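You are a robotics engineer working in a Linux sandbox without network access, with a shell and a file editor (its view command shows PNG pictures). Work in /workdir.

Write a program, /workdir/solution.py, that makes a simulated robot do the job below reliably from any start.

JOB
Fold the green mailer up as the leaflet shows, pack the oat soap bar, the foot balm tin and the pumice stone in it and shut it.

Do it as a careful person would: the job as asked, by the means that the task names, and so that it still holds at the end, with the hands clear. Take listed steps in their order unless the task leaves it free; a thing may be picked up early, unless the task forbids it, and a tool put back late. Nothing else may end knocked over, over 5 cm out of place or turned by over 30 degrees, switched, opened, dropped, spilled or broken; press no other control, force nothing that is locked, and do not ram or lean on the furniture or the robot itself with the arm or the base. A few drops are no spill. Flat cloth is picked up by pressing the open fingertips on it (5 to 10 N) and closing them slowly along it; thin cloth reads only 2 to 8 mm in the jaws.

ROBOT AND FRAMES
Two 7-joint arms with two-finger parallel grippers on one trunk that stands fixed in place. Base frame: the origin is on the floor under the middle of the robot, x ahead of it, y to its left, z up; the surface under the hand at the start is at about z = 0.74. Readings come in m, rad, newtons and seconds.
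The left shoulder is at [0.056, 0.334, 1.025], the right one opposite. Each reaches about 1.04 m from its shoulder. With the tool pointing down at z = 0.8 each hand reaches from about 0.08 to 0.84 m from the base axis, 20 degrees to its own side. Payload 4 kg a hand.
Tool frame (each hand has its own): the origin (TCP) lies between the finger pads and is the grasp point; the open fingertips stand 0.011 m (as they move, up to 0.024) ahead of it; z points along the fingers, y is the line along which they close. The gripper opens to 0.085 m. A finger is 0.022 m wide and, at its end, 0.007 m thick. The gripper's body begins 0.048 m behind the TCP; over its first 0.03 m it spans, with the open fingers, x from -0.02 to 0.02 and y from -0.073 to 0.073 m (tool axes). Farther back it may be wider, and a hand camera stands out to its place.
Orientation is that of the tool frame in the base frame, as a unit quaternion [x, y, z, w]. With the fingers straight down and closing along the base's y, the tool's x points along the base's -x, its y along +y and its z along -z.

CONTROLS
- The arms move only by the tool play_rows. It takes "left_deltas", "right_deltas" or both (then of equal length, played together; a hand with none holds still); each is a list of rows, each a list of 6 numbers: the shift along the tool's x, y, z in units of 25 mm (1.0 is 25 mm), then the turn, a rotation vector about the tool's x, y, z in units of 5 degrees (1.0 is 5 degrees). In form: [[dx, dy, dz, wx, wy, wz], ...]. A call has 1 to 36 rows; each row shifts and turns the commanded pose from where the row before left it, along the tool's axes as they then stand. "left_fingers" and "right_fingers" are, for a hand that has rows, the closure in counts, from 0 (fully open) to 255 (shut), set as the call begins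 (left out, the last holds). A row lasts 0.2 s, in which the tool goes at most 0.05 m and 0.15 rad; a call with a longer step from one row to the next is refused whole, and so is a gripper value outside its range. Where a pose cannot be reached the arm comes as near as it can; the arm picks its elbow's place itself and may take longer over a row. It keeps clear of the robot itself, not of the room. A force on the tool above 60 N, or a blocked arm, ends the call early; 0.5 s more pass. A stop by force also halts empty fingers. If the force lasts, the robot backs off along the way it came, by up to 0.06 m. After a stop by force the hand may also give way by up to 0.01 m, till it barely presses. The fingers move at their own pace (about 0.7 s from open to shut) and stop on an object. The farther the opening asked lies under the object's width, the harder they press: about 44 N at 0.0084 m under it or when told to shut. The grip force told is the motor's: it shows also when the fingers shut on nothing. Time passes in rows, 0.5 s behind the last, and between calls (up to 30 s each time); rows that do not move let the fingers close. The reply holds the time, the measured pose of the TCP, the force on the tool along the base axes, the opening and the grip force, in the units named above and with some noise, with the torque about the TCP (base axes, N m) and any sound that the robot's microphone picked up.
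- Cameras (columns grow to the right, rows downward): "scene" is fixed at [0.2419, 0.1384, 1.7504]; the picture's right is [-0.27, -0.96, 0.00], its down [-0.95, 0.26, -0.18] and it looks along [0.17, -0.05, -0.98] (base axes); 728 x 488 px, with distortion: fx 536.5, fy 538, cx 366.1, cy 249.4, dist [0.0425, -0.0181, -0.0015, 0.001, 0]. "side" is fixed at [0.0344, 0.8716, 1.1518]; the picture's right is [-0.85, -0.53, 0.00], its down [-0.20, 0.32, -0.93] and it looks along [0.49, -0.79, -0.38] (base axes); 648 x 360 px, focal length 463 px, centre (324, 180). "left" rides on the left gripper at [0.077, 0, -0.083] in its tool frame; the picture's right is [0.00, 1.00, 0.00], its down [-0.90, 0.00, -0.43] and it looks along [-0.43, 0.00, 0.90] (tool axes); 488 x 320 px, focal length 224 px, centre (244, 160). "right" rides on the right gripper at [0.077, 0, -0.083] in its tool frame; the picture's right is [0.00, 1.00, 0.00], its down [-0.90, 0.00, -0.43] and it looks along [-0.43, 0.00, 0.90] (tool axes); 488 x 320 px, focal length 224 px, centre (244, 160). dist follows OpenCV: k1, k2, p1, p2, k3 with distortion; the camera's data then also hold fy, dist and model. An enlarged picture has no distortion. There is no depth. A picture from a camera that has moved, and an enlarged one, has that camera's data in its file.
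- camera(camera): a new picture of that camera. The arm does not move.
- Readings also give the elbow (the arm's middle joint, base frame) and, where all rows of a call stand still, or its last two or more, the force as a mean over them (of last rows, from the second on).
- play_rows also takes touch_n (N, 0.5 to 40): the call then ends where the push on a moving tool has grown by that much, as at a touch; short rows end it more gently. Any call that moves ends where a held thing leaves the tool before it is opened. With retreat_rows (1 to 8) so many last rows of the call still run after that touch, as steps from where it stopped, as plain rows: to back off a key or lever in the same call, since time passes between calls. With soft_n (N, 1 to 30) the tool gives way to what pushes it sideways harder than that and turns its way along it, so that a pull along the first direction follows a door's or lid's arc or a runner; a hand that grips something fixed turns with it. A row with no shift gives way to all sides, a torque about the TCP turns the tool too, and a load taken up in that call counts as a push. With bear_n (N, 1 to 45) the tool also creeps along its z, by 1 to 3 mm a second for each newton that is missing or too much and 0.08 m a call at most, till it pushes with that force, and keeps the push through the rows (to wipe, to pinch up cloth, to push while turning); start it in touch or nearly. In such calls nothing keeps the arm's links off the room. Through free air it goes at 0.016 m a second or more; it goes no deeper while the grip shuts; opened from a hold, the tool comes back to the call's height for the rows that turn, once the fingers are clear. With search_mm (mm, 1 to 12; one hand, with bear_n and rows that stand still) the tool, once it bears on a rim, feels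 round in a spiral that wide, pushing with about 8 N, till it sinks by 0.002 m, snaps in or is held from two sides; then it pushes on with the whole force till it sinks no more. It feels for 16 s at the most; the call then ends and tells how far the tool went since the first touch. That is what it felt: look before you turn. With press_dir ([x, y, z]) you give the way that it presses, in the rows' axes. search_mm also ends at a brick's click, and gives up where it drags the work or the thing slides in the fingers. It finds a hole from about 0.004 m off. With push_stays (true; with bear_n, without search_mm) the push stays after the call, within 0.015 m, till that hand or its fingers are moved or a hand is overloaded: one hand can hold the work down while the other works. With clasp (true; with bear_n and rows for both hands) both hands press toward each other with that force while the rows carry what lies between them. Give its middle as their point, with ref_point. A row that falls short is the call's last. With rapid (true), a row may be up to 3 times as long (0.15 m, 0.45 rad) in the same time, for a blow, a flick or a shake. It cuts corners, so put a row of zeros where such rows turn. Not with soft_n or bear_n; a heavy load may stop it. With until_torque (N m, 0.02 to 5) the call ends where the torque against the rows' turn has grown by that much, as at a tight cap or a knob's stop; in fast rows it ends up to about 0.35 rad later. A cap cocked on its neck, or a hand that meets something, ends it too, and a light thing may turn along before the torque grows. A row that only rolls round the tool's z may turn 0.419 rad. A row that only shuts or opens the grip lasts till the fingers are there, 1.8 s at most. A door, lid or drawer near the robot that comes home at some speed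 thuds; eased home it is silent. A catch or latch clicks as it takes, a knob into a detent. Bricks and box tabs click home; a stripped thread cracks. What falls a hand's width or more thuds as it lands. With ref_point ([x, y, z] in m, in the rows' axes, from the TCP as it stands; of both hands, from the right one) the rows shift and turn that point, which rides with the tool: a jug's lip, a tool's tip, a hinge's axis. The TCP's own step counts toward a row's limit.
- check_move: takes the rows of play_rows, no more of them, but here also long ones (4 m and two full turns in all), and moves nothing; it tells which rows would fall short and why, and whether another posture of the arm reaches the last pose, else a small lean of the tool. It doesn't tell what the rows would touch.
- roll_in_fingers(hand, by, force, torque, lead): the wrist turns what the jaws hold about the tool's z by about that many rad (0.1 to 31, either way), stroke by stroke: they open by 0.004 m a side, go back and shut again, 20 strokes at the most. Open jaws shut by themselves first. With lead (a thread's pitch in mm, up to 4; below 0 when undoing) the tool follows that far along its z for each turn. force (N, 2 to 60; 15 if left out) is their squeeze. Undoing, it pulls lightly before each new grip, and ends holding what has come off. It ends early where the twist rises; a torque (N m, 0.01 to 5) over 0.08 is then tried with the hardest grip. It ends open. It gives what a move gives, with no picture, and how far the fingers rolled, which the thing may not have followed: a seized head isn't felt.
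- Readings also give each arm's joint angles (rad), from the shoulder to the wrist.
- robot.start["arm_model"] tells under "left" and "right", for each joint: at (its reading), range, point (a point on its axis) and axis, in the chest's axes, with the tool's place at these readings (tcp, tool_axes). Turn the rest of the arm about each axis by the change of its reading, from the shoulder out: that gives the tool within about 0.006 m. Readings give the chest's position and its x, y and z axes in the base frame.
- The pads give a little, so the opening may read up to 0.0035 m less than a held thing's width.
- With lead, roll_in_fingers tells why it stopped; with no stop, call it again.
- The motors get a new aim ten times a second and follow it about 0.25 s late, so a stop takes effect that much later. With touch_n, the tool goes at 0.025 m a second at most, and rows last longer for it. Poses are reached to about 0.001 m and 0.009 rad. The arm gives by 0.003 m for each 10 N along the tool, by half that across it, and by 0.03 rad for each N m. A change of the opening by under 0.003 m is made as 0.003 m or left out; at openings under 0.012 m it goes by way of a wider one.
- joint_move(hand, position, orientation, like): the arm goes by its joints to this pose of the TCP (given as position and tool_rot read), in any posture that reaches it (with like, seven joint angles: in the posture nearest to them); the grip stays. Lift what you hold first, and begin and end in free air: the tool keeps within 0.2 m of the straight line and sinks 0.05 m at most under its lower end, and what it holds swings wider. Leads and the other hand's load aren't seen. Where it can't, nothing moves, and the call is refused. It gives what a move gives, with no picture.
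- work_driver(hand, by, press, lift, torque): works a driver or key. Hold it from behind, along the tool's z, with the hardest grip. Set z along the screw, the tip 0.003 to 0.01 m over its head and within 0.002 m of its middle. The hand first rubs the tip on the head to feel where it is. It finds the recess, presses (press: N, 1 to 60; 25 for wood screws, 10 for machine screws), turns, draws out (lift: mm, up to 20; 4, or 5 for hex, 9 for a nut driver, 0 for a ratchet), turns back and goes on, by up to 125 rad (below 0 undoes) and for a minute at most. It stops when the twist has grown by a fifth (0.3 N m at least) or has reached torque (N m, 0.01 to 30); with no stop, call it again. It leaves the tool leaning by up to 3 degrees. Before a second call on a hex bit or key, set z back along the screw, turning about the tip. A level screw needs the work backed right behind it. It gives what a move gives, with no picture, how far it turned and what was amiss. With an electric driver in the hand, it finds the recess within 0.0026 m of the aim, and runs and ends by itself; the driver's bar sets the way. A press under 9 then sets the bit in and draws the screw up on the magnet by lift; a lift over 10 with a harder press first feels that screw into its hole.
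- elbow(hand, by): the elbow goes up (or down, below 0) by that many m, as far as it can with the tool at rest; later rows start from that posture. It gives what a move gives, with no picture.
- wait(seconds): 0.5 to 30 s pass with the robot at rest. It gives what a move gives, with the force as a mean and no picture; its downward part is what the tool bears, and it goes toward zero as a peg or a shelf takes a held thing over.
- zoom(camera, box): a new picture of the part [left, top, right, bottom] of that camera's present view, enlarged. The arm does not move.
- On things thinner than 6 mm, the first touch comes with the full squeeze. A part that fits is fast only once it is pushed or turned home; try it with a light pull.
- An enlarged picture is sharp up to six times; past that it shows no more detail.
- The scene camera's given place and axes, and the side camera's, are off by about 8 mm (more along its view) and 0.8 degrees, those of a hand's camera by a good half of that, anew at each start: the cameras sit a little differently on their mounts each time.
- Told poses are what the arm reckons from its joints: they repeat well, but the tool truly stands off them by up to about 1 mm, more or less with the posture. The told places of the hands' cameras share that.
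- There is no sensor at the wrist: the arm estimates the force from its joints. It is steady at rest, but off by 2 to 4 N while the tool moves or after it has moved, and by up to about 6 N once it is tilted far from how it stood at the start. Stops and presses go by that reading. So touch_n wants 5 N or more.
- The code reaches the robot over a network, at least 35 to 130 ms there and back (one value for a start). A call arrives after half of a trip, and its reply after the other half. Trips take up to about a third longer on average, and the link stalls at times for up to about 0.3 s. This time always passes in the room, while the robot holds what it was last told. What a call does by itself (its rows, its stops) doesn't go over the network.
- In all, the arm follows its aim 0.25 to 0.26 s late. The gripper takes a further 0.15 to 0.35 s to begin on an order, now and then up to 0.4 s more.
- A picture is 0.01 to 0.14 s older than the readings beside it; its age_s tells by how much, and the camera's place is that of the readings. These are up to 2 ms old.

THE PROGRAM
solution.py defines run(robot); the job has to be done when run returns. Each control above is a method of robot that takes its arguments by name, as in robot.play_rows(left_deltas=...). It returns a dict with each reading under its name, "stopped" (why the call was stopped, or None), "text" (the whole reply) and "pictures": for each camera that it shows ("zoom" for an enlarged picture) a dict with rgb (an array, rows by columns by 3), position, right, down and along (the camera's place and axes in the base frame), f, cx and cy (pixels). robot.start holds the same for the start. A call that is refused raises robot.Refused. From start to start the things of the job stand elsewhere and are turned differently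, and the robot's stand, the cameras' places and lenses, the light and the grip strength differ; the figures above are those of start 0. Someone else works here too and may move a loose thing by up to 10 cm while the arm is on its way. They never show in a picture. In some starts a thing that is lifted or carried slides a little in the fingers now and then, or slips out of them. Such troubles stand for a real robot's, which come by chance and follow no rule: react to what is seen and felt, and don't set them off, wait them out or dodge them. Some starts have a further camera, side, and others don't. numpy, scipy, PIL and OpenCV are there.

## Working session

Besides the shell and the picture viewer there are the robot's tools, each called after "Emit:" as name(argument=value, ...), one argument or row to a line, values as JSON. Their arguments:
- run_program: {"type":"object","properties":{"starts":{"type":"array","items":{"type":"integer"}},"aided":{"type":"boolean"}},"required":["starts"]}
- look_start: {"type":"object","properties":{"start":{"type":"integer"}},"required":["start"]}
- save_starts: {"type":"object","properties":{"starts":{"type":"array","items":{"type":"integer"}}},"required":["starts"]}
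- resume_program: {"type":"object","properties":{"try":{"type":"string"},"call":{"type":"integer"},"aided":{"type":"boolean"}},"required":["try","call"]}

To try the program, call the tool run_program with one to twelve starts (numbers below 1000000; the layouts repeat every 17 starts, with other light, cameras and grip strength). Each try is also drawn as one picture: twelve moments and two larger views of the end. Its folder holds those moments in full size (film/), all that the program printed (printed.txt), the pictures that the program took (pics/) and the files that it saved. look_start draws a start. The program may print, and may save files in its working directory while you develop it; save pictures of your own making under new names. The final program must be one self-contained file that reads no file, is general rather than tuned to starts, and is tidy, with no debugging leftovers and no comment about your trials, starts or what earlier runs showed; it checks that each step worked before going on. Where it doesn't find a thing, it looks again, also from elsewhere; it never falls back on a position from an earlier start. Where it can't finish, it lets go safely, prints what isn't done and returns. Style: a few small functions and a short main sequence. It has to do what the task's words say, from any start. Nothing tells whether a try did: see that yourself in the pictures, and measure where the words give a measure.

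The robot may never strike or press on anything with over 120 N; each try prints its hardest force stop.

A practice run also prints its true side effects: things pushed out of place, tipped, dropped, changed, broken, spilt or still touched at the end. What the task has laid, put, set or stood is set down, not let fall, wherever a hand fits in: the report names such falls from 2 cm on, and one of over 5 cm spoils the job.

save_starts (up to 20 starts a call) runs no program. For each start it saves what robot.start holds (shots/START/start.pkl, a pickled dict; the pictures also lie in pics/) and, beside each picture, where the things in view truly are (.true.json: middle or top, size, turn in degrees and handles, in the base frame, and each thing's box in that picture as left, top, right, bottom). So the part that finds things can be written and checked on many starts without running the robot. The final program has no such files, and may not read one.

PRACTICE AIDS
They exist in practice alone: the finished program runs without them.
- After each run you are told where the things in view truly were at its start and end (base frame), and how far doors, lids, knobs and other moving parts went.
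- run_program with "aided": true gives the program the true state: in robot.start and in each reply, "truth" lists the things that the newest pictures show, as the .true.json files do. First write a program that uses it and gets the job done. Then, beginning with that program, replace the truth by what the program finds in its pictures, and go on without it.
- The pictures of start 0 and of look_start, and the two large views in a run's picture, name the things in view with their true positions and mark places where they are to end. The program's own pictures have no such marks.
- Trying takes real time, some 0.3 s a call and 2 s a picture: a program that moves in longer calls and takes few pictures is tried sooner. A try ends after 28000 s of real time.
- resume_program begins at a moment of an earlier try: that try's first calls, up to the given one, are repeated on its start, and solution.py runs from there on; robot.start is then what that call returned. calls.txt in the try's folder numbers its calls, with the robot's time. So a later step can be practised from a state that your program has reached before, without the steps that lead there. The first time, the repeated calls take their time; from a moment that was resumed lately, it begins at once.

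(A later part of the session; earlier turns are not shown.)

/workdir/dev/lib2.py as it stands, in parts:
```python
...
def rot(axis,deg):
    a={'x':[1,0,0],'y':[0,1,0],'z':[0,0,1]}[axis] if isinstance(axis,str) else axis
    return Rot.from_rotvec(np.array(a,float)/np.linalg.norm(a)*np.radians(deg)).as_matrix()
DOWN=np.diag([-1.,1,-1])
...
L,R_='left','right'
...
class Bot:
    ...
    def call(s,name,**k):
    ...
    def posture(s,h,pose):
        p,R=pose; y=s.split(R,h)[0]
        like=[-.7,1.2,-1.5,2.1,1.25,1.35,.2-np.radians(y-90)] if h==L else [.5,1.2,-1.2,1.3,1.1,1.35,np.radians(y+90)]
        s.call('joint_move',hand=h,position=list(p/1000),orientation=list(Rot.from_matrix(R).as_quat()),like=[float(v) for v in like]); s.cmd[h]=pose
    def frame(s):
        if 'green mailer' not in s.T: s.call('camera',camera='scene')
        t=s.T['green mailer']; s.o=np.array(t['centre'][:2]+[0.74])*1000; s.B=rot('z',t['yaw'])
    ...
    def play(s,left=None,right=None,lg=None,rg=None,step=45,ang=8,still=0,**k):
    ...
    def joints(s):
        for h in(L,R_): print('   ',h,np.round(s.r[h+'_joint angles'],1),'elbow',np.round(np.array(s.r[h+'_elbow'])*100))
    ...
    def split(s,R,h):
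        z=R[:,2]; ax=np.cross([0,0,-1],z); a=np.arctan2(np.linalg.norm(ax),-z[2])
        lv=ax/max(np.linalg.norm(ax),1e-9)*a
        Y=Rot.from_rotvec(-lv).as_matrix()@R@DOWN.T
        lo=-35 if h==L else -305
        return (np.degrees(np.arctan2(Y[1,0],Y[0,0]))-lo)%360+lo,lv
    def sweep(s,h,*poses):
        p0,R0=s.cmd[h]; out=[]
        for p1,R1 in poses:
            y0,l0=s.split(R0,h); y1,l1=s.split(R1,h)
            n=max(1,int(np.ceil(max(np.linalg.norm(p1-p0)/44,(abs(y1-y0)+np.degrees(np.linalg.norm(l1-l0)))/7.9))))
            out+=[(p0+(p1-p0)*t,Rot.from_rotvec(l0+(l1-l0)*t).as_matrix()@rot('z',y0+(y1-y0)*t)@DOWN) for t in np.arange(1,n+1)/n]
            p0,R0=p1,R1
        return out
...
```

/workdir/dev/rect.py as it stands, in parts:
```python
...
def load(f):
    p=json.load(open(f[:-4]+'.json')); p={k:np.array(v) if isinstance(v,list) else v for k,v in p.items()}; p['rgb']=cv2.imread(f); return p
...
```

View /workdir/dev/a.png

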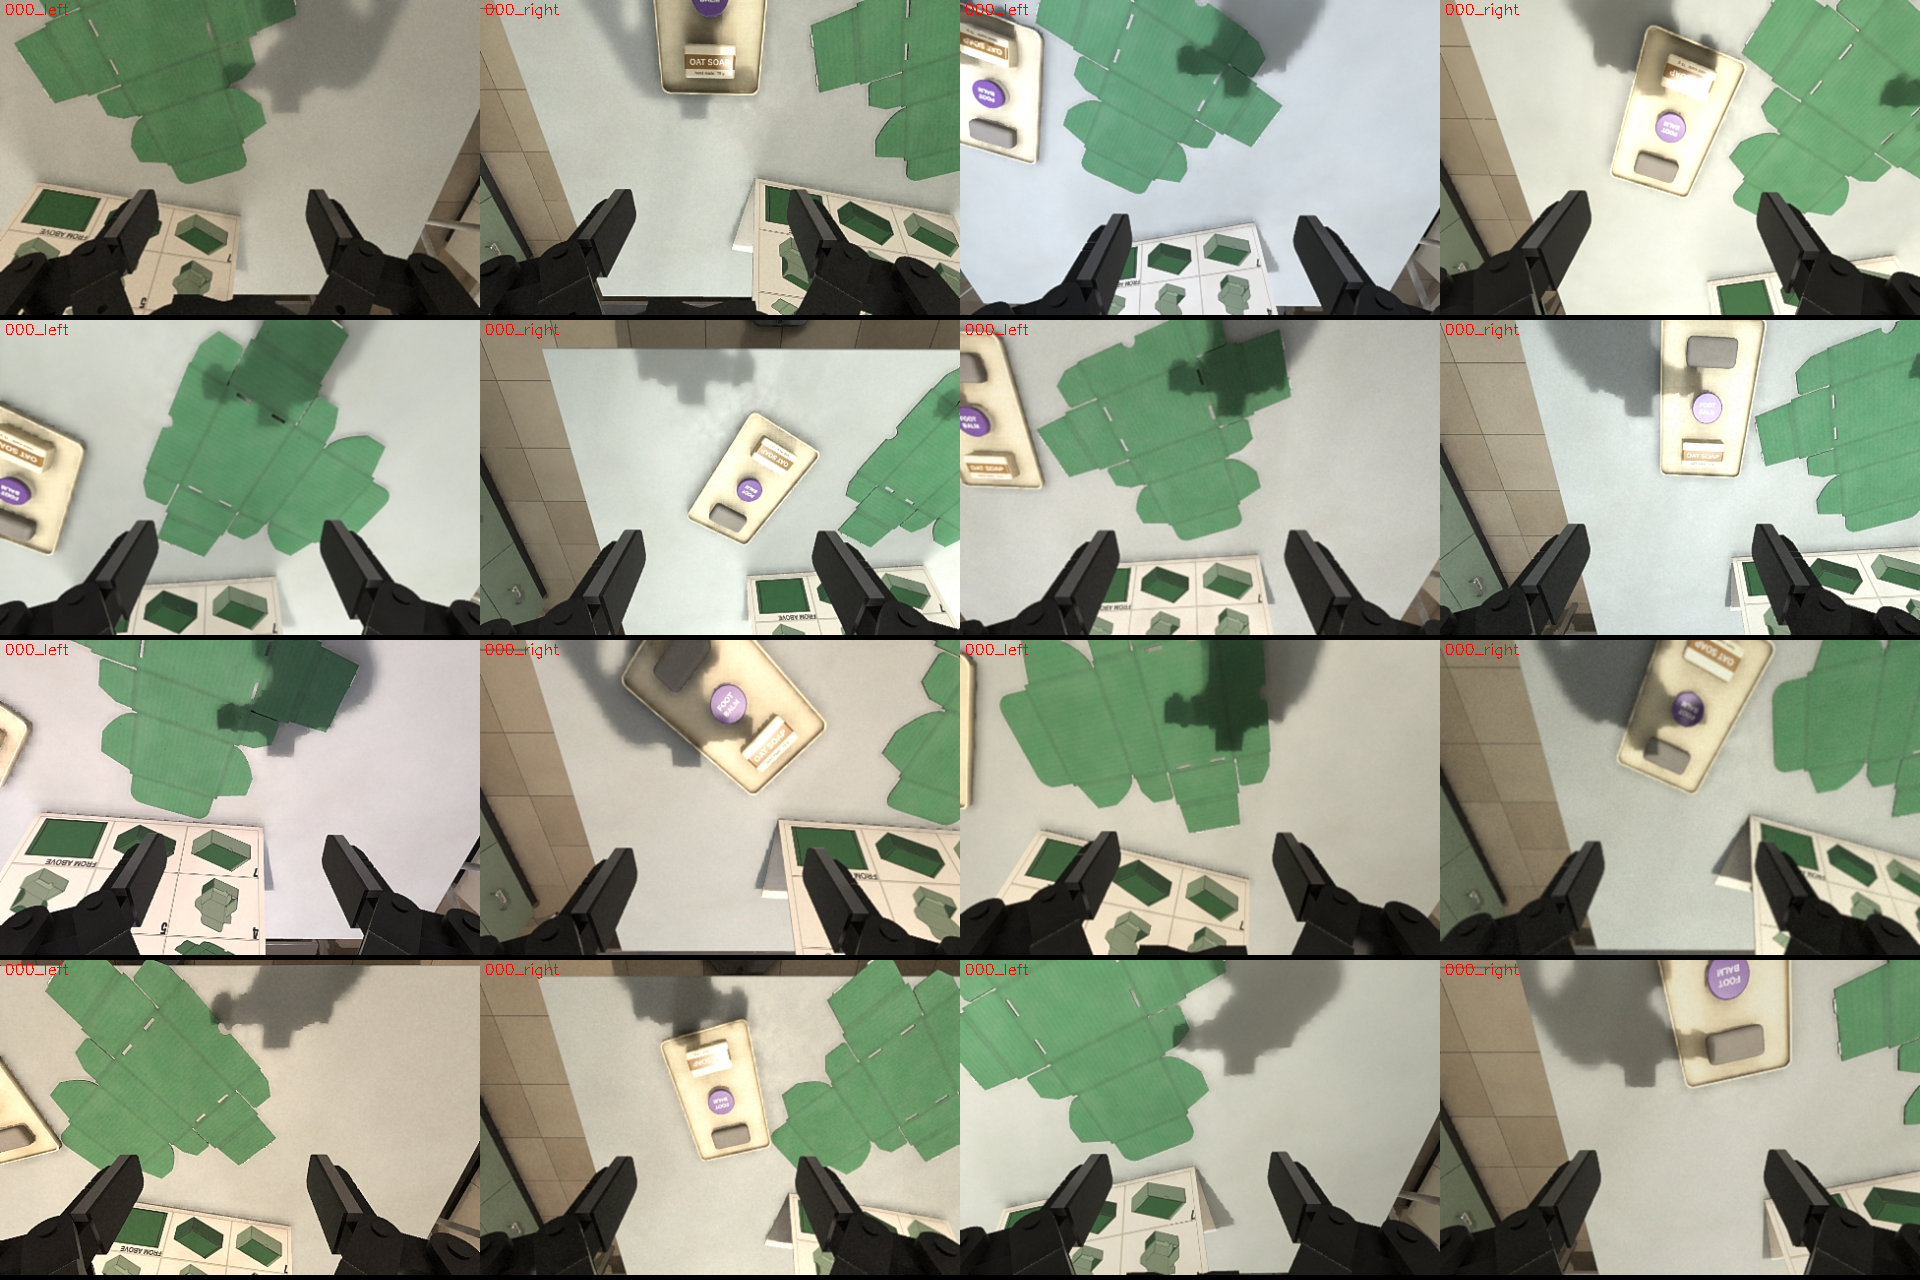

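```bash
cd /workdir && python3 - <<'E'
import pickle,json,glob,numpy as np
from scipy.spatial.transform import Rotation as Rot
np.set_printoptions(precision=1,suppress=True,linewidth=200)
for i in range(17):
    s=pickle.load(open(f'shots/{i}/start.pkl','rb')); T={}
    for f in glob.glob(f'shots/{i}/pics/*.true.json'):
        for t in json.load(open(f))['things']: T[t['name']]=t
    o=f'{i:2d} '
    for n in T:
        if not n.startswith('green mailer ') and n.split()[0] not in('oat','foot','pumice'): t=T[n]; o+=f"{n.split()[-1]} {np.array(t.get('centre',t.get('top'))[:2])*1000} {t.get('yaw')} "
    for h in('left','right'):
        R=Rot.from_quat(s[h+'_tool_rot']).as_matrix(); p=s['pictures'][h]
        a=R.T@p['along']; o+=f" | {R.T@(p['position']-s[h+'_position'])*1000} {np.degrees(np.arctan2(-a[0],a[2])):.1f} f{p['f']} at {np.array(s[h+'_position'])*1000}"
    print(o)
print(T.keys())
E
cat dev/maps.py
```

```text
 0 mailer [405. 232.] -72.0 tray [ 391. -122.] 89.0  | [ 76.9  -0.6 -82.4] 25.5 f223.9 at [ 513.   360.6 1030. ] | [ 76.4   0.  -82. ] 25.5 f223.9 at [ 531.1 -113.2 1013.2]
 1 mailer [368. 275.] -120.0 tray [413. -32.] -109.0  | [ 76.2  -0.6 -82.7] 25.5 f223.9 at [ 425.4  338.1 1069.3] | [ 76.6   0.3 -82. ] 25.5 f223.9 at [ 375.4  -19.8 1012.2]
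 2 mailer [327. 173.] -98.0 tray [ 437. -129.] -71.0  | [ 76.3   0.4 -82.7] 25.4 f223.9 at [ 423.1  182.  1067.7] | [ 76.9   0.2 -82.2] 25.4 f223.9 at [ 510.3 -187.5  987.7]
 3 mailer [559. 158.] -29.0  | [ 76.9  -0.9 -82.8] 25.4 f223.9 at [517.7 166.6 983.6] | [ 76.1  -0.1 -82. ] 25.4 f223.9 at [ 488.5 -237.6 1053.9]
 4 mailer [497. 214.] -51.0 tray [443. -48.] 79.0  | [ 76.8   0.4 -82.5] 25.4 f223.9 at [557.  288.4 985.2] | [ 77.    0.  -82.1] 25.4 f223.9 at [ 535.7  -88.8 1010.6]
 5 mailer [368. 102.] -68.0 tray [ 391. -218.] -98.0  | [ 77.6   0.  -82.8] 25.5 f223.9 at [ 454.1   69.8 1061.8] | [ 76.5  -0.4 -82. ] 25.6 f223.9 at [ 466.1 -279.  1037.1]
 6 mailer [388. 148.] -100.0 tray [ 438. -160.] 95.0  | [ 76.6   0.3 -82.7] 25.4 f223.9 at [520.8 154.4 993.5] | [ 76.8   0.  -82. ] 25.5 f223.9 at [ 492.1 -229.9 1008.4]
 7 mailer [377. 326.] -72.0  | [ 77.    0.5 -82.8] 25.5 f223.9 at [474.8 431.2 998.5] | [ 77.7   0.2 -81.8] 25.5 f223.9 at [ 374.1  -31.4 1064.6]
 8 mailer [476. 163.] -70.0 tray [ 485. -135.] 87.0  | [ 77.2   0.5 -82.6] 25.5 f223.9 at [ 491.9  231.5 1041.6] | [ 77.   -0.5 -82.3] 25.6 f223.9 at [ 511.6 -182.7 1047.5]
 9 mailer [391. 302.] -108.0 tray [ 466. -113.] 138.0  | [ 77.1   0.3 -82.6] 25.5 f223.9 at [ 518.2  353.4 1017. ] | [ 76.9  -0.6 -81.9] 25.5 f223.9 at [ 529.  -123.5  997.8]
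10 mailer [488. 269.] -62.0  | [ 77.2  -0.8 -82.7] 25.6 f223.9 at [523.9 344.8 974.6] | [ 76.4   0.  -81.9] 25.6 f223.9 at [ 454.   -75.5 1046.5]
11 mailer [390. 211.] -80.0  | [ 76.8  -0.8 -82.4] 25.6 f223.9 at [496.8 220.8 992.4] | [ 76.5   0.  -81.9] 25.5 f223.9 at [ 503.4 -203.8 1044.1]
12 mailer [434. 226.] -168.0 tray [ 455. -176.] -115.0  | [ 76.1  -0.3 -82.5] 25.4 f223.9 at [486.8 241.8 997.9] | [ 76.5   0.3 -82.3] 25.5 f223.9 at [ 509.8 -188.1 1023.4]
13 mailer [481. 254.] -138.0 tray [522. -88.] -75.0  | [ 77.5  -0.4 -82.5] 25.5 f223.9 at [ 457.4  352.5 1028.7] | [ 76.6  -0.3 -81.9] 25.5 f223.9 at [ 450.3  -92.8 1051.4]
14 mailer [361. 229.] -84.0 tray [ 393. -125.] -68.0  | [ 76.9  -0.6 -82.8] 25.5 f223.9 at [ 444.3  312.8 1074.8] | [ 76.5   0.2 -82.2] 25.5 f223.9 at [ 524.5 -141.3 1015.2]
15 mailer [396. 280.] -67.0 tray [421. -69.] -77.0  | [ 77.4  -0.2 -83. ] 25.5 f223.9 at [ 485.2  447.6 1004.9] | [ 77.3  -0.3 -82. ] 25.6 f223.9 at [ 529.6 -122.8  976.7]
16 mailer [405. 209.] -48.0 tray [408. -65.] -97.0  | [ 76.7  -0.  -82.8] 25.4 f223.9 at [515.9 358.1 984.4] | [ 77.    0.2 -82. ] 25.5 f223.9 at [ 531.  -115.1  979.7]
dict_keys(['green mailer', 'oat soap bar', 'green mailer inside', 'foot balm tin', 'pumice stone', 'green mailer lid', 'green mailer left lid wing', 'green mailer tuck flap', 'green mailer back wall', 'gift tray', 'green mailer left back ear', 'green mailer right lid wing', 'green mailer right back ear', 'green mailer right inner wall', 'green mailer left outer wall', 'green mailer right wall top'])
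import json,pickle,glob,numpy as np,cv2
ims=[]
for s in range(17):
    st=pickle.load(open(f'shots/{s}/start.pkl','rb')); p=st['pictures']['scene']
    T={}
    for f in glob.glob(f'shots/{s}/pics/*.true.json'):
        for t in json.load(open(f))['things']: T[t['name']]=t
    k=3.2
    X,Y=np.meshgrid(1.0-np.arange(300)*k/1000,0.7-np.arange(370)*k/1000,indexing='ij')
    P=np.stack([X,Y,np.full_like(X,0.74)],-1)-np.array(p['position'])
    z=P@np.array(p['along']); u=P@np.array(p['right'])/z; v=P@np.array(p['down'])/z
    d=p.get('dist',[0]*5); r2=u*u+v*v; g=1+d[0]*r2+d[1]*r2*r2
    im=cv2.remap(p['rgb'],(u*g*p['f']+p['cx']).astype('f4'),(v*g*p.get('fy',p['f'])+p['cy']).astype('f4'),1)[:,:,::-1].copy()
    m=T['green mailer']
    cv2.putText(im,f"{s}: {m['centre'][0]:.2f},{m['centre'][1]:.2f} {m['yaw']:.0f}",(3,15),0,0.5,(0,0,255),1)
    for y in(.334,-.334): cv2.circle(im,(int((0.7-y)*1000/k),int((1-.056)*1000/k)),5,(255,0,0),-1)
    ims.append(im); print(s,m['centre'],m['yaw'],T.get('gift tray',{}).get('centre'),T.get('gift tray',{}).get('yaw'),[n for n in T if 'mailer' not in n])
ims+= [np.zeros_like(ims[0])]*3
cv2.imwrite('dev/maps.png',np.vstack([np.hstack(ims[i:i+5]) for i in range(0,20,5)]))
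```

```bash
cd /workdir && python3 dev/maps.py >/dev/null
```

```text
(no output)
```

View /workdir/dev/maps.png

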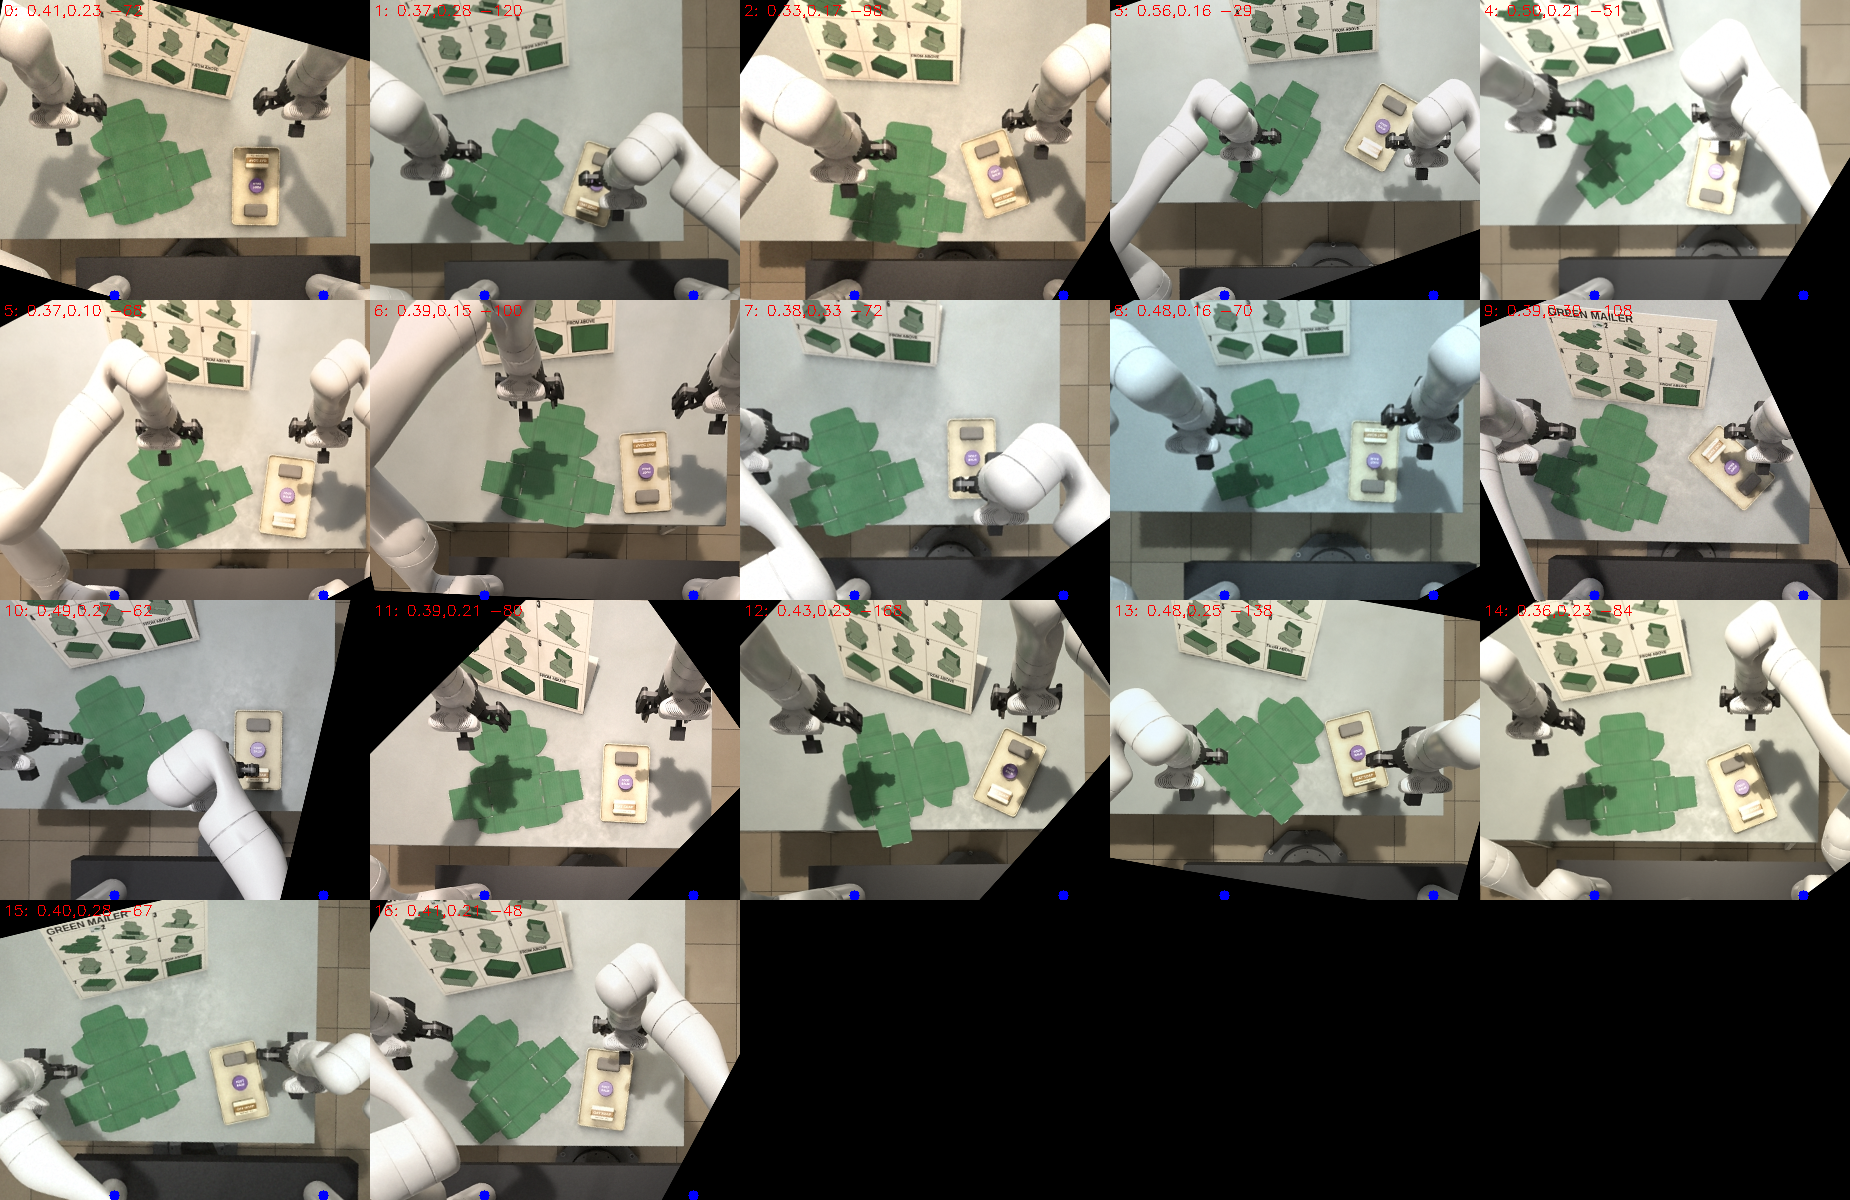

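```bash
cd /workdir && cp solution.py dev/sol029.py && cat > dev/e9.py <<'E'
import pickle
def main(b,dry):
    V=[]
    def snap():
        for h in (L,R_):
            r=b.call('camera',camera=h); V.append((h,r['pictures'][h],{k:v for k,v in r.items() if k not in('pictures',)}))
    P=lambda x,y,z,yaw:(np.array([x,y,z],float),rot('z',yaw)@DOWN)
    b.posture(L,P(430,330,1060,0)); b.posture(R_,P(430,-130,1060,0)); b.play(lg=85,rg=85); snap(); b.joints()
    b.play(left=b.sweep(L,P(450,190,1030,90)),right=b.sweep(R_,P(450,-90,1030,-90))); snap(); b.joints()
    b.frame(); o=b.o; c=o+b.B@[0,40,0]
    b.play(left=b.sweep(L,P(c[0]+20,c[1]+130,950,20)),right=b.sweep(R_,P(c[0]+20,c[1]-130,950,-20))); snap(); b.joints()
    pickle.dump((V,b.T),open('views.pkl','wb'))
E
cat dev/lib2.py dev/e9.py > solution.py
```

```text
(no output)
```

Emit:
run_program(
  starts=[1,2,3,4,5,9,10,12,13],
  aided=true,
)

```text
start 1: the program ran to its end; ended at 12 s after 11 calls; force stops 0; side effects: none; picture: runs/030_start1/film.png
truly, at the start (base frame, m): green mailer middle [0.368, 0.275, 0.741], turned -120.0 degrees; oat soap bar middle [0.339, -0.006, 0.755], turned -109.0 degrees; green mailer inside top [0.372, 0.273, 0.743], turned -120.0 degrees; foot balm tin middle [0.413, -0.032, 0.754], turned -109.0 degrees; pumice stone middle [0.486, -0.057, 0.755], turned -109.0 degrees; gift tray middle [0.413, -0.032, 0.746], turned -109.0 degrees; green mailer right lid wing middle [0.462, 0.108, 0.741], turned to 0.0 degrees (shut 90.0, open 0.0); green mailer right back ear middle [0.384, 0.14, 0.741], turned to 0.0 degrees (shut 90.0, open 0.0); green mailer right inner wall middle [0.277, 0.118, 0.741], turned to 0.0 degrees (shut 90.0, open 0.0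); green mailer right wall top middle [0.293, 0.146, 0.741], turned to 0.0 degrees (shut 90.0, open 0.0); green mailer left outer wall middle [0.427, 0.377, 0.741], turned to -0.0 degrees (shut 90.0, open 0.0); green mailer left back ear middle [0.493, 0.328, 0.741], turned to 0.0 degrees (shut 90.0, open 0.0); green mailer left wall top middle [0.443, 0.405, 0.741], turned to 0.0 degrees (shut 90.0, open 0.0); green mailer right outer wall middle [0.309, 0.174, 0.741], turned to -0.0 degrees (shut 90.0, open 0.0); green mailer left inner wall middle [0.459, 0.432, 0.741], turned to 0.0 degrees (shut 90.0, open 0.0); green mailer left front ear middle [0.352, 0.41, 0.741], turned to -0.0 degrees (shut 90.0, open 0.0)
truly, at the end (base frame, m): green mailer middle [0.368, 0.275, 0.741], turned -120.0 degrees; oat soap bar middle [0.339, -0.006, 0.755], turned -109.0 degrees; green mailer inside top [0.372, 0.273, 0.743], turned -120.0 degrees; foot balm tin middle [0.413, -0.032, 0.754], turned -109.0 degrees; pumice stone middle [0.486, -0.057, 0.755], turned -109.0 degrees; green mailer left outer wall middle [0.427, 0.377, 0.741], turned to -0.0 degrees (shut 90.0, open 0.0); green mailer left wall top middle [0.443, 0.405, 0.741], turned to 0.0 degrees (shut 90.0, open 0.0); green mailer right back ear middle [0.384, 0.14, 0.741], turned to 0.0 degrees (shut 90.0, open 0.0); green mailer right lid wing middle [0.462, 0.108, 0.741], turned to 0.0 degrees (shut 90.0, open 0.0); green mailer left inner wall middle [0.459, 0.432, 0.741], turned to 0.0 degrees (shut 90.0, open 0.0); green mailer left front ear middle [0.352, 0.41, 0.741], turned to -0.0 degrees (shut 90.0, open 0.0); green mailer left back ear middle [0.493, 0.328, 0.741], turned to 0.0 degrees (shut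 90.0, open 0.0); green mailer back wall middle [0.44, 0.234, 0.741], turned to -0.0 degrees (shut 90.0, open 0.0); green mailer lid middle [0.511, 0.193, 0.741], turned to -0.0 degrees (shut 90.0, open 0.0); green mailer right outer wall middle [0.309, 0.174, 0.741], turned to -0.0 degrees (shut 90.0, open 0.0); green mailer right wall top middle [0.293, 0.146, 0.741], turned to 0.0 degrees (shut 90.0, open 0.0)
truly, parts that move: green mailer right lid wing turns from 90 (shut) to 0 (open) degrees: 0 at the start, 0 to 0 on the way, 0 at the end; green mailer right back ear turns from 90 (shut) to 0 (open) degrees: 0 at the start, 0 to 0 on the way, 0 at the end; green mailer right inner wall turns from 90 (shut) to 0 (open) degrees: 0 at the start, 0 to 0 on the way, 0 at the end; green mailer right wall top turns from 90 (shut) to 0 (open) degrees: 0 at the start, 0 to 0 on the way, 0 at the end; green mailer left outer wall turns from 90 (shut) to 0 (open) degrees: -0 at the start, -0 to -0 on the way, -0 at the end; green mailer left back ear turns from 90 (shut) to 0 (open) degrees: 0 at the start, 0 to 0 on the way, 0 at the end; green mailer left wall top turns from 90 (shut) to 0 (open) degrees: 0 at the start, 0 to 0 on the way, 0 at the end; green mailer right outer wall turns from 90 (shut) to 0 (open) degrees: -0 at the start, -0 to -0 on the way, -0 at the end
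    left [-0.9  0.8 -1.8  1.6  0.8  1.7  2.2] elbow [ 24.  58. 131.]
    right [-0.2  0.5 -1.2  1.5  0.5  1.5  2.2] elbow [ 26. -39. 139.]
    left [-0.4  0.5 -1.2  1.6  0.5  1.4  0.7] elbow [ 25.  43. 139.]
    right [ 0.1  0.5 -0.7  1.4  0.3  1.4  0.7] elbow [ 25. -32. 140.]
    left [-1.1  0.9 -1.6  1.9  0.9  1.4  2. ] elbow [ 21.  61. 130.]
    right [ 0.5  0.9 -0.9  1.1  0.7  1.5  1.5] elbow [ 34. -17. 129.]

start 2: the program ran to its end; ended at 12 s after 11 calls; force stops 0; side effects: none; picture: runs/030_start2/film.png
truly, at the start (base frame, m): green mailer middle [0.327, 0.173, 0.741], turned -98.0 degrees; oat soap bar middle [0.364, -0.155, 0.755], turned -71.0 degrees; green mailer inside top [0.331, 0.172, 0.743], turned -98.0 degrees; foot balm tin middle [0.437, -0.129, 0.754], turned -71.0 degrees; pumice stone middle [0.511, -0.103, 0.755], turned -71.0 degrees; gift tray middle [0.437, -0.129, 0.746], turned -71.0 degrees; green mailer back wall middle [0.41, 0.161, 0.741], turned to -0.0 degrees (shut 90.0, open 0.0); green mailer lid middle [0.49, 0.15, 0.741], turned to -0.0 degrees (shut 90.0, open 0.0); green mailer left back ear middle [0.423, 0.269, 0.741], turned to 0.0 degrees (shut 90.0, open 0.0); green mailer left lid wing middle [0.504, 0.248, 0.741], turned to 0.0 degrees (shut 90.0, open 0.0); green mailer right lid wing middle [0.477, 0.053, 0.741], turned to 0.0 degrees (shut 90.0, open 0.0); green mailer right back ear middle [0.393, 0.054, 0.741], turned to 0.0 degrees (shut 90.0, open 0.0); green mailer left outer wall middle [0.343, 0.289, 0.741], turned to -0.0 degrees (shut 90.0, open 0.0); green mailer tuck flap middle [0.567, 0.14, 0.741], turned to -0.0 degrees (shut 90.0, open 0.0); green mailer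 left wall top middle [0.348, 0.321, 0.741], turned to 0.0 degrees (shut 90.0, open 0.0); green mailer right outer wall middle [0.311, 0.056, 0.741], turned to -0.0 degrees (shut 90.0, open 0.0)
truly, at the end (base frame, m): green mailer middle [0.327, 0.173, 0.741], turned -98.0 degrees; oat soap bar middle [0.364, -0.155, 0.755], turned -71.0 degrees; green mailer inside top [0.331, 0.172, 0.743], turned -98.0 degrees; foot balm tin middle [0.437, -0.129, 0.754], turned -71.0 degrees; pumice stone middle [0.511, -0.103, 0.755], turned -71.0 degrees; green mailer right back ear middle [0.393, 0.054, 0.741], turned to 0.0 degrees (shut 90.0, open 0.0); green mailer left outer wall middle [0.343, 0.289, 0.741], turned to -0.0 degrees (shut 90.0, open 0.0); green mailer left wall top middle [0.348, 0.321, 0.741], turned to 0.0 degrees (shut 90.0, open 0.0); green mailer left back ear middle [0.423, 0.269, 0.741], turned to 0.0 degrees (shut 90.0, open 0.0); green mailer left inner wall middle [0.352, 0.353, 0.741], turned to 0.0 degrees (shut 90.0, open 0.0); green mailer right outer wall middle [0.311, 0.056, 0.741], turned to -0.0 degrees (shut 90.0, open 0.0); green mailer right wall top middle [0.307, 0.024, 0.741], turned to 0.0 degrees (shut 90.0, open 0.0); green mailer right lid wing middle [0.477, 0.053, 0.741], turned to 0.0 degrees (shut 90.0, open 0.0); green mailer right inner wall middle [0.302, -0.007, 0.741], turned to 0.0 degrees (shut 90.0, open 0.0); green mailer left front ear middle [0.261, 0.292, 0.741], turned to -0.0 degrees (shut 90.0, open 0.0); green mailer back wall middle [0.41, 0.161, 0.741], turned to -0.0 degrees (shut 90.0, open 0.0)
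truly, parts that move: green mailer back wall turns from 90 (shut) to 0 (open) degrees: -0 at the start, -0 to -0 on the way, -0 at the end; green mailer lid turns from 90 (shut) to 0 (open) degrees: -0 at the start, -0 to -0 on the way, -0 at the end; green mailer left back ear turns from 90 (shut) to 0 (open) degrees: 0 at the start, 0 to 0 on the way, 0 at the end; green mailer left lid wing turns from 90 (shut) to 0 (open) degrees: 0 at the start, 0 to 0 on the way, 0 at the end; green mailer right lid wing turns from 90 (shut) to 0 (open) degrees: 0 at the start, 0 to 0 on the way, 0 at the end; green mailer right back ear turns from 90 (shut) to 0 (open) degrees: 0 at the start, 0 to 0 on the way, 0 at the end; green mailer left outer wall turns from 90 (shut) to 0 (open) degrees: -0 at the start, -0 to -0 on the way, -0 at the end; green mailer tuck flap turns from 90 (shut) to 0 (open) degrees: -0 at the start, -0 to -0 on the way, -0 at the end
    left [-0.9  0.8 -1.8  1.6  0.8  1.7  2.2] elbow [ 24.  58. 131.]
    right [-0.3  0.5 -1.2  1.5  0.5  1.5  2.2] elbow [ 25. -39. 139.]
    left [-0.4  0.5 -1.2  1.6  0.5  1.4  0.7] elbow [ 25.  42. 139.]
    right [ 0.1  0.5 -0.7  1.4  0.3  1.4  0.7] elbow [ 25. -32. 140.]
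    left [-0.9  0.8 -1.7  2.   0.8  1.3  1.7] elbow [ 24.  57. 132.]
    right [ 0.3  0.7 -1.   1.5  0.6  1.3  1.5] elbow [ 32. -26. 135.]

start 3: the program ran to its end; ended at 12 s after 11 calls; force stops 0; side effects: none; picture: runs/030_start3/film.png
truly, at the start (base frame, m): green mailer middle [0.559, 0.158, 0.741], turned -29.0 degrees; oat soap bar middle [0.543, -0.148, 0.755], turned -120.0 degrees; green mailer inside top [0.561, 0.161, 0.743], turned -29.0 degrees; foot balm tin middle [0.61, -0.187, 0.754], turned -120.0 degrees; pumice stone middle [0.678, -0.226, 0.755], turned -120.0 degrees; green mailer left outer wall middle [0.456, 0.215, 0.741], turned to -0.0 degrees (shut 90.0, open 0.0); green mailer front wall middle [0.519, 0.085, 0.741], turned to 0.0 degrees (shut 90.0, open 0.0); green mailer left front ear middle [0.425, 0.139, 0.741], turned to -0.0 degrees (shut 90.0, open 0.0); green mailer back wall middle [0.6, 0.231, 0.741], turned to -0.0 degrees (shut 90.0, open 0.0); green mailer left wall top middle [0.428, 0.23, 0.741], turned to -0.0 degrees (shut 90.0, open 0.0); green mailer left back ear middle [0.504, 0.282, 0.741], turned to 0.0 degrees (shut 90.0, open 0.0); green mailer left inner wall middle [0.4, 0.246, 0.741], turned to 0.0 degrees (shut 90.0, open 0.0); green mailer right outer wall middle [0.662, 0.101, 0.741], turned to -0.0 degrees (shut 90.0, open 0.0); green mailer right front ear middle [0.615, 0.034, 0.741], turned to -0.0 degrees (shut 90.0, open 0.0); green mailer right back ear middle [0.694, 0.176, 0.741], turned to 0.0 degrees (shut 90.0, open 0.0); green mailer lid middle [0.639, 0.302, 0.741], turned to -0.0 degrees (shut 90.0, open 0.0)
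truly, at the end (base frame, m): green mailer middle [0.559, 0.158, 0.741], turned -29.0 degrees; oat soap bar middle [0.543, -0.148, 0.755], turned -120.0 degrees; green mailer inside top [0.561, 0.161, 0.743], turned -29.0 degrees; foot balm tin middle [0.61, -0.187, 0.754], turned -120.0 degrees; pumice stone middle [0.678, -0.226, 0.755], turned -120.0 degrees; green mailer right front ear middle [0.615, 0.034, 0.741], turned to -0.0 degrees (shut 90.0, open 0.0); green mailer lid middle [0.639, 0.302, 0.741], turned to -0.0 degrees (shut 90.0, open 0.0); green mailer left lid wing middle [0.553, 0.35, 0.741], turned to 0.0 degrees (shut 90.0, open 0.0); green mailer right outer wall middle [0.662, 0.101, 0.741], turned to -0.0 degrees (shut 90.0, open 0.0); green mailer front wall middle [0.519, 0.085, 0.741], turned to 0.0 degrees (shut 90.0, open 0.0); green mailer tuck flap middle [0.677, 0.37, 0.741], turned to -0.0 degrees (shut 90.0, open 0.0); green mailer back wall middle [0.6, 0.231, 0.741], turned to -0.0 degrees (shut 90.0, open 0.0); green mailer right wall top middle [0.69, 0.085, 0.741], turned to 0.0 degrees (shut 90.0, open 0.0); green mailer left back ear middle [0.504, 0.282, 0.741], turned to 0.0 degrees (shut 90.0, open 0.0); green mailer right inner wall middle [0.718, 0.07, 0.741], turned to 0.0 degrees (shut 90.0, open 0.0); green mailer right lid wing middle [0.725, 0.254, 0.741], turned to 0.0 degrees (shut 90.0, open 0.0)
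truly, parts that move: green mailer left outer wall turns from 90 (shut) to 0 (open) degrees: -0 at the start, -0 to -0 on the way, -0 at the end; green mailer front wall turns from 90 (shut) to 0 (open) degrees: 0 at the start, 0 to 0 on the way, 0 at the end; green mailer left front ear turns from 90 (shut) to 0 (open) degrees: -0 at the start, -0 to -0 on the way, -0 at the end; green mailer back wall turns from 90 (shut) to 0 (open) degrees: -0 at the start, -0 to -0 on the way, -0 at the end; green mailer left wall top turns from 90 (shut) to 0 (open) degrees: -0 at the start, -0 to -0 on the way, -0 at the end; green mailer left back ear turns from 90 (shut) to 0 (open) degrees: 0 at the start, 0 to 0 on the way, 0 at the end; green mailer left inner wall turns from 90 (shut) to 0 (open) degrees: 0 at the start, 0 to 0 on the way, 0 at the end; green mailer right outer wall turns from 90 (shut) to 0 (open) degrees: -0 at the start, -0 to -0 on the way, -0 at the end
    left [-0.9  0.8 -1.8  1.6  0.8  1.7  2.2] elbow [ 24.  58. 131.]
    right [-0.2  0.5 -1.2  1.5  0.4  1.5  2.2] elbow [ 24. -38. 140.]
    left [-0.4  0.5 -1.2  1.6  0.5  1.4  0.7] elbow [ 25.  42. 139.]
    right [ 0.1  0.5 -0.7  1.4  0.3  1.4  0.8] elbow [ 24. -32. 140.]
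    left [-0.5  1.  -1.3  1.3  1.   1.6  2.1] elbow [ 35.  52. 126.]
    right [ 0.5  1.1 -0.8  0.6  0.7  1.6  2. ] elbow [ 39. -17. 123.]

start 4: the program ran to its end; ended at 12 s after 11 calls; force stops 0; side effects: none; picture: runs/030_start4/film.png
truly, at the start (base frame, m): green mailer middle [0.497, 0.214, 0.741], turned -51.0 degrees; oat soap bar middle [0.52, -0.063, 0.755], turned 79.0 degrees; green mailer inside top [0.501, 0.216, 0.743], turned -51.0 degrees; foot balm tin middle [0.443, -0.048, 0.754], turned 79.0 degrees; pumice stone middle [0.367, -0.032, 0.755], turned 79.0 degrees; green mailer back wall middle [0.562, 0.266, 0.741], turned to -0.0 degrees (shut 90.0, open 0.0); green mailer lid middle [0.625, 0.318, 0.741], turned to -0.0 degrees (shut 90.0, open 0.0); green mailer left back ear middle [0.492, 0.349, 0.741], turned to 0.0 degrees (shut 90.0, open 0.0); green mailer left lid wing middle [0.563, 0.394, 0.741], turned to 0.0 degrees (shut 90.0, open 0.0); green mailer right back ear middle [0.629, 0.182, 0.741], turned to 0.0 degrees (shut 90.0, open 0.0); green mailer left outer wall middle [0.423, 0.304, 0.741], turned to -0.0 degrees (shut 90.0, open 0.0); green mailer right lid wing middle [0.687, 0.243, 0.741], turned to 0.0 degrees (shut 90.0, open 0.0); gift tray middle [0.443, -0.048, 0.746], turned 79.0 degrees; green mailer tuck flap middle [0.685, 0.367, 0.741], turned to -0.0 degrees (shut 90.0, open 0.0); green mailer left wall top middle [0.402, 0.329, 0.741], turned to 0.0 degrees (shut 90.0, open 0.0); green mailer right outer wall middle [0.572, 0.123, 0.741], turned to -0.0 degrees (shut 90.0, open 0.0)
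truly, at the end (base frame, m): green mailer middle [0.497, 0.214, 0.741], turned -51.0 degrees; oat soap bar middle [0.52, -0.063, 0.755], turned 79.0 degrees; green mailer inside top [0.501, 0.216, 0.743], turned -51.0 degrees; foot balm tin middle [0.443, -0.048, 0.754], turned 79.0 degrees; pumice stone middle [0.367, -0.032, 0.755], turned 79.0 degrees; green mailer right outer wall middle [0.572, 0.123, 0.741], turned to -0.0 degrees (shut 90.0, open 0.0); green mailer left lid wing middle [0.563, 0.394, 0.741], turned to 0.0 degrees (shut 90.0, open 0.0); green mailer right wall top middle [0.593, 0.098, 0.741], turned to 0.0 degrees (shut 90.0, open 0.0); green mailer right front ear middle [0.503, 0.078, 0.741], turned to -0.0 degrees (shut 90.0, open 0.0); green mailer left back ear middle [0.492, 0.349, 0.741], turned to 0.0 degrees (shut 90.0, open 0.0); green mailer right inner wall middle [0.613, 0.073, 0.741], turned to 0.0 degrees (shut 90.0, open 0.0); green mailer lid middle [0.625, 0.318, 0.741], turned to -0.0 degrees (shut 90.0, open 0.0); green mailer back wall middle [0.562, 0.266, 0.741], turned to -0.0 degrees (shut 90.0, open 0.0); green mailer right back ear middle [0.629, 0.182, 0.741], turned to 0.0 degrees (shut 90.0, open 0.0); green mailer front wall middle [0.434, 0.161, 0.741], turned to 0.0 degrees (shut 90.0, open 0.0); green mailer tuck flap middle [0.685, 0.367, 0.741], turned to -0.0 degrees (shut 90.0, open 0.0)
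truly, parts that move: green mailer back wall turns from 90 (shut) to 0 (open) degrees: -0 at the start, -0 to -0 on the way, -0 at the end; green mailer lid turns from 90 (shut) to 0 (open) degrees: -0 at the start, -0 to -0 on the way, -0 at the end; green mailer left back ear turns from 90 (shut) to 0 (open) degrees: 0 at the start, 0 to 0 on the way, 0 at the end; green mailer left lid wing turns from 90 (shut) to 0 (open) degrees: 0 at the start, 0 to 0 on the way, 0 at the end; green mailer right back ear turns from 90 (shut) to 0 (open) degrees: 0 at the start, 0 to 0 on the way, 0 at the end; green mailer left outer wall turns from 90 (shut) to 0 (open) degrees: -0 at the start, -0 to -0 on the way, -0 at the end; green mailer right lid wing turns from 90 (shut) to 0 (open) degrees: 0 at the start, 0 to 0 on the way, 0 at the end; green mailer tuck flap turns from 90 (shut) to 0 (open) degrees: -0 at the start, -0 to -0 on the way, -0 at the end
    left [-0.9  0.8 -1.8  1.6  0.8  1.7  2.2] elbow [ 24.  58. 132.]
    right [-0.3  0.5 -1.2  1.5  0.5  1.5  2.2] elbow [ 26. -39. 139.]
    left [-0.4  0.5 -1.2  1.6  0.5  1.4  0.7] elbow [ 25.  43. 139.]
    right [ 0.1  0.5 -0.7  1.4  0.3  1.4  0.7] elbow [ 25. -32. 140.]
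    left [-0.7  1.  -1.4  1.5  0.9  1.5  2.1] elbow [ 30.  57. 127.]
    right [ 0.5  1.1 -0.8  0.6  0.7  1.6  1.8] elbow [ 38. -15. 124.]

start 5: the program ran to its end; ended at 14 s after 11 calls; force stops 0; side effects: none; picture: runs/030_start5/film.png
truly, at the start (base frame, m): green mailer middle [0.368, 0.102, 0.741], turned -68.0 degrees; oat soap bar middle [0.313, -0.208, 0.755], turned -98.0 degrees; green mailer inside top [0.372, 0.103, 0.743], turned -68.0 degrees; foot balm tin middle [0.391, -0.218, 0.754], turned -98.0 degrees; pumice stone middle [0.468, -0.228, 0.755], turned -98.0 degrees; gift tray middle [0.391, -0.218, 0.746], turned -98.0 degrees; green mailer right back ear middle [0.485, 0.032, 0.741], turned to 0.0 degrees (shut 90.0, open 0.0); green mailer back wall middle [0.445, 0.133, 0.741], turned to -0.0 degrees (shut 90.0, open 0.0); green mailer right outer wall middle [0.412, -0.007, 0.741], turned to -0.0 degrees (shut 90.0, open 0.0); green mailer right lid wing middle [0.558, 0.073, 0.741], turned to 0.0 degrees (shut 90.0, open 0.0); green mailer right wall top middle [0.425, -0.037, 0.741], turned to 0.0 degrees (shut 90.0, open 0.0); green mailer lid middle [0.52, 0.164, 0.741], turned to -0.0 degrees (shut 90.0, open 0.0); green mailer right inner wall middle [0.437, -0.067, 0.741], turned to 0.0 degrees (shut 90.0, open 0.0); green mailer right front ear middle [0.333, -0.03, 0.741], turned to -0.0 degrees (shut 90.0, open 0.0); green mailer front wall middle [0.291, 0.07, 0.741], turned to 0.0 degrees (shut 90.0, open 0.0); green mailer left back ear middle [0.403, 0.233, 0.741], turned to 0.0 degrees (shut 90.0, open 0.0)
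truly, at the end (base frame, m): green mailer middle [0.368, 0.102, 0.741], turned -68.0 degrees; oat soap bar middle [0.313, -0.208, 0.755], turned -98.0 degrees; green mailer inside top [0.372, 0.103, 0.743], turned -68.0 degrees; foot balm tin middle [0.391, -0.218, 0.754], turned -98.0 degrees; pumice stone middle [0.468, -0.228, 0.755], turned -98.0 degrees; green mailer left back ear middle [0.403, 0.233, 0.741], turned to 0.0 degrees (shut 90.0, open 0.0); green mailer right outer wall middle [0.412, -0.007, 0.741], turned to -0.0 degrees (shut 90.0, open 0.0); green mailer right wall top middle [0.425, -0.037, 0.741], turned to 0.0 degrees (shut 90.0, open 0.0); green mailer left lid wing middle [0.484, 0.255, 0.741], turned to 0.0 degrees (shut 90.0, open 0.0); green mailer right inner wall middle [0.437, -0.067, 0.741], turned to 0.0 degrees (shut 90.0, open 0.0); green mailer right back ear middle [0.485, 0.032, 0.741], turned to 0.0 degrees (shut 90.0, open 0.0); green mailer right front ear middle [0.333, -0.03, 0.741], turned to -0.0 degrees (shut 90.0, open 0.0); green mailer left outer wall middle [0.324, 0.21, 0.741], turned to -0.0 degrees (shut 90.0, open 0.0); green mailer left wall top middle [0.311, 0.24, 0.741], turned to 0.0 degrees (shut 90.0, open 0.0); green mailer back wall middle [0.445, 0.133, 0.741], turned to -0.0 degrees (shut 90.0, open 0.0); green mailer lid middle [0.52, 0.164, 0.741], turned to -0.0 degrees (shut 90.0, open 0.0)
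truly, parts that move: green mailer right back ear turns from 90 (shut) to 0 (open) degrees: 0 at the start, 0 to 0 on the way, 0 at the end; green mailer back wall turns from 90 (shut) to 0 (open) degrees: -0 at the start, -0 to -0 on the way, -0 at the end; green mailer right outer wall turns from 90 (shut) to 0 (open) degrees: -0 at the start, -0 to -0 on the way, -0 at the end; green mailer right lid wing turns from 90 (shut) to 0 (open) degrees: 0 at the start, 0 to 0 on the way, 0 at the end; green mailer right wall top turns from 90 (shut) to 0 (open) degrees: 0 at the start, 0 to 0 on the way, 0 at the end; green mailer lid turns from 90 (shut) to 0 (open) degrees: -0 at the start, -0 to -0 on the way, -0 at the end; green mailer right inner wall turns from 90 (shut) to 0 (open) degrees: 0 at the start, 0 to 0 on the way, 0 at the end; green mailer right front ear turns from 90 (shut) to 0 (open) degrees: -0 at the start, -0 to -0 on the way, -0 at the end
    left [-0.9  0.8 -1.8  1.6  0.8  1.7  2.2] elbow [ 24.  58. 131.]
    right [-0.2  0.5 -1.2  1.5  0.5  1.5  2.2] elbow [ 26. -39. 139.]
    left [-0.4  0.5 -1.2  1.6  0.5  1.4  0.7] elbow [ 25.  42. 139.]
    right [ 0.1  0.5 -0.7  1.4  0.3  1.4  0.7] elbow [ 25. -32. 140.]
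    left [-0.7  0.8 -1.5  1.9  0.8  1.4  1.7] elbow [ 29.  52. 132.]
    right [ 0.2  0.7 -1.   1.5  0.6  1.3  1.6] elbow [ 33. -30. 135.]

start 9: the program ran to its end; ended at 24 s after 11 calls; force stops 0; side effects: none; picture: runs/030_start9/film.png
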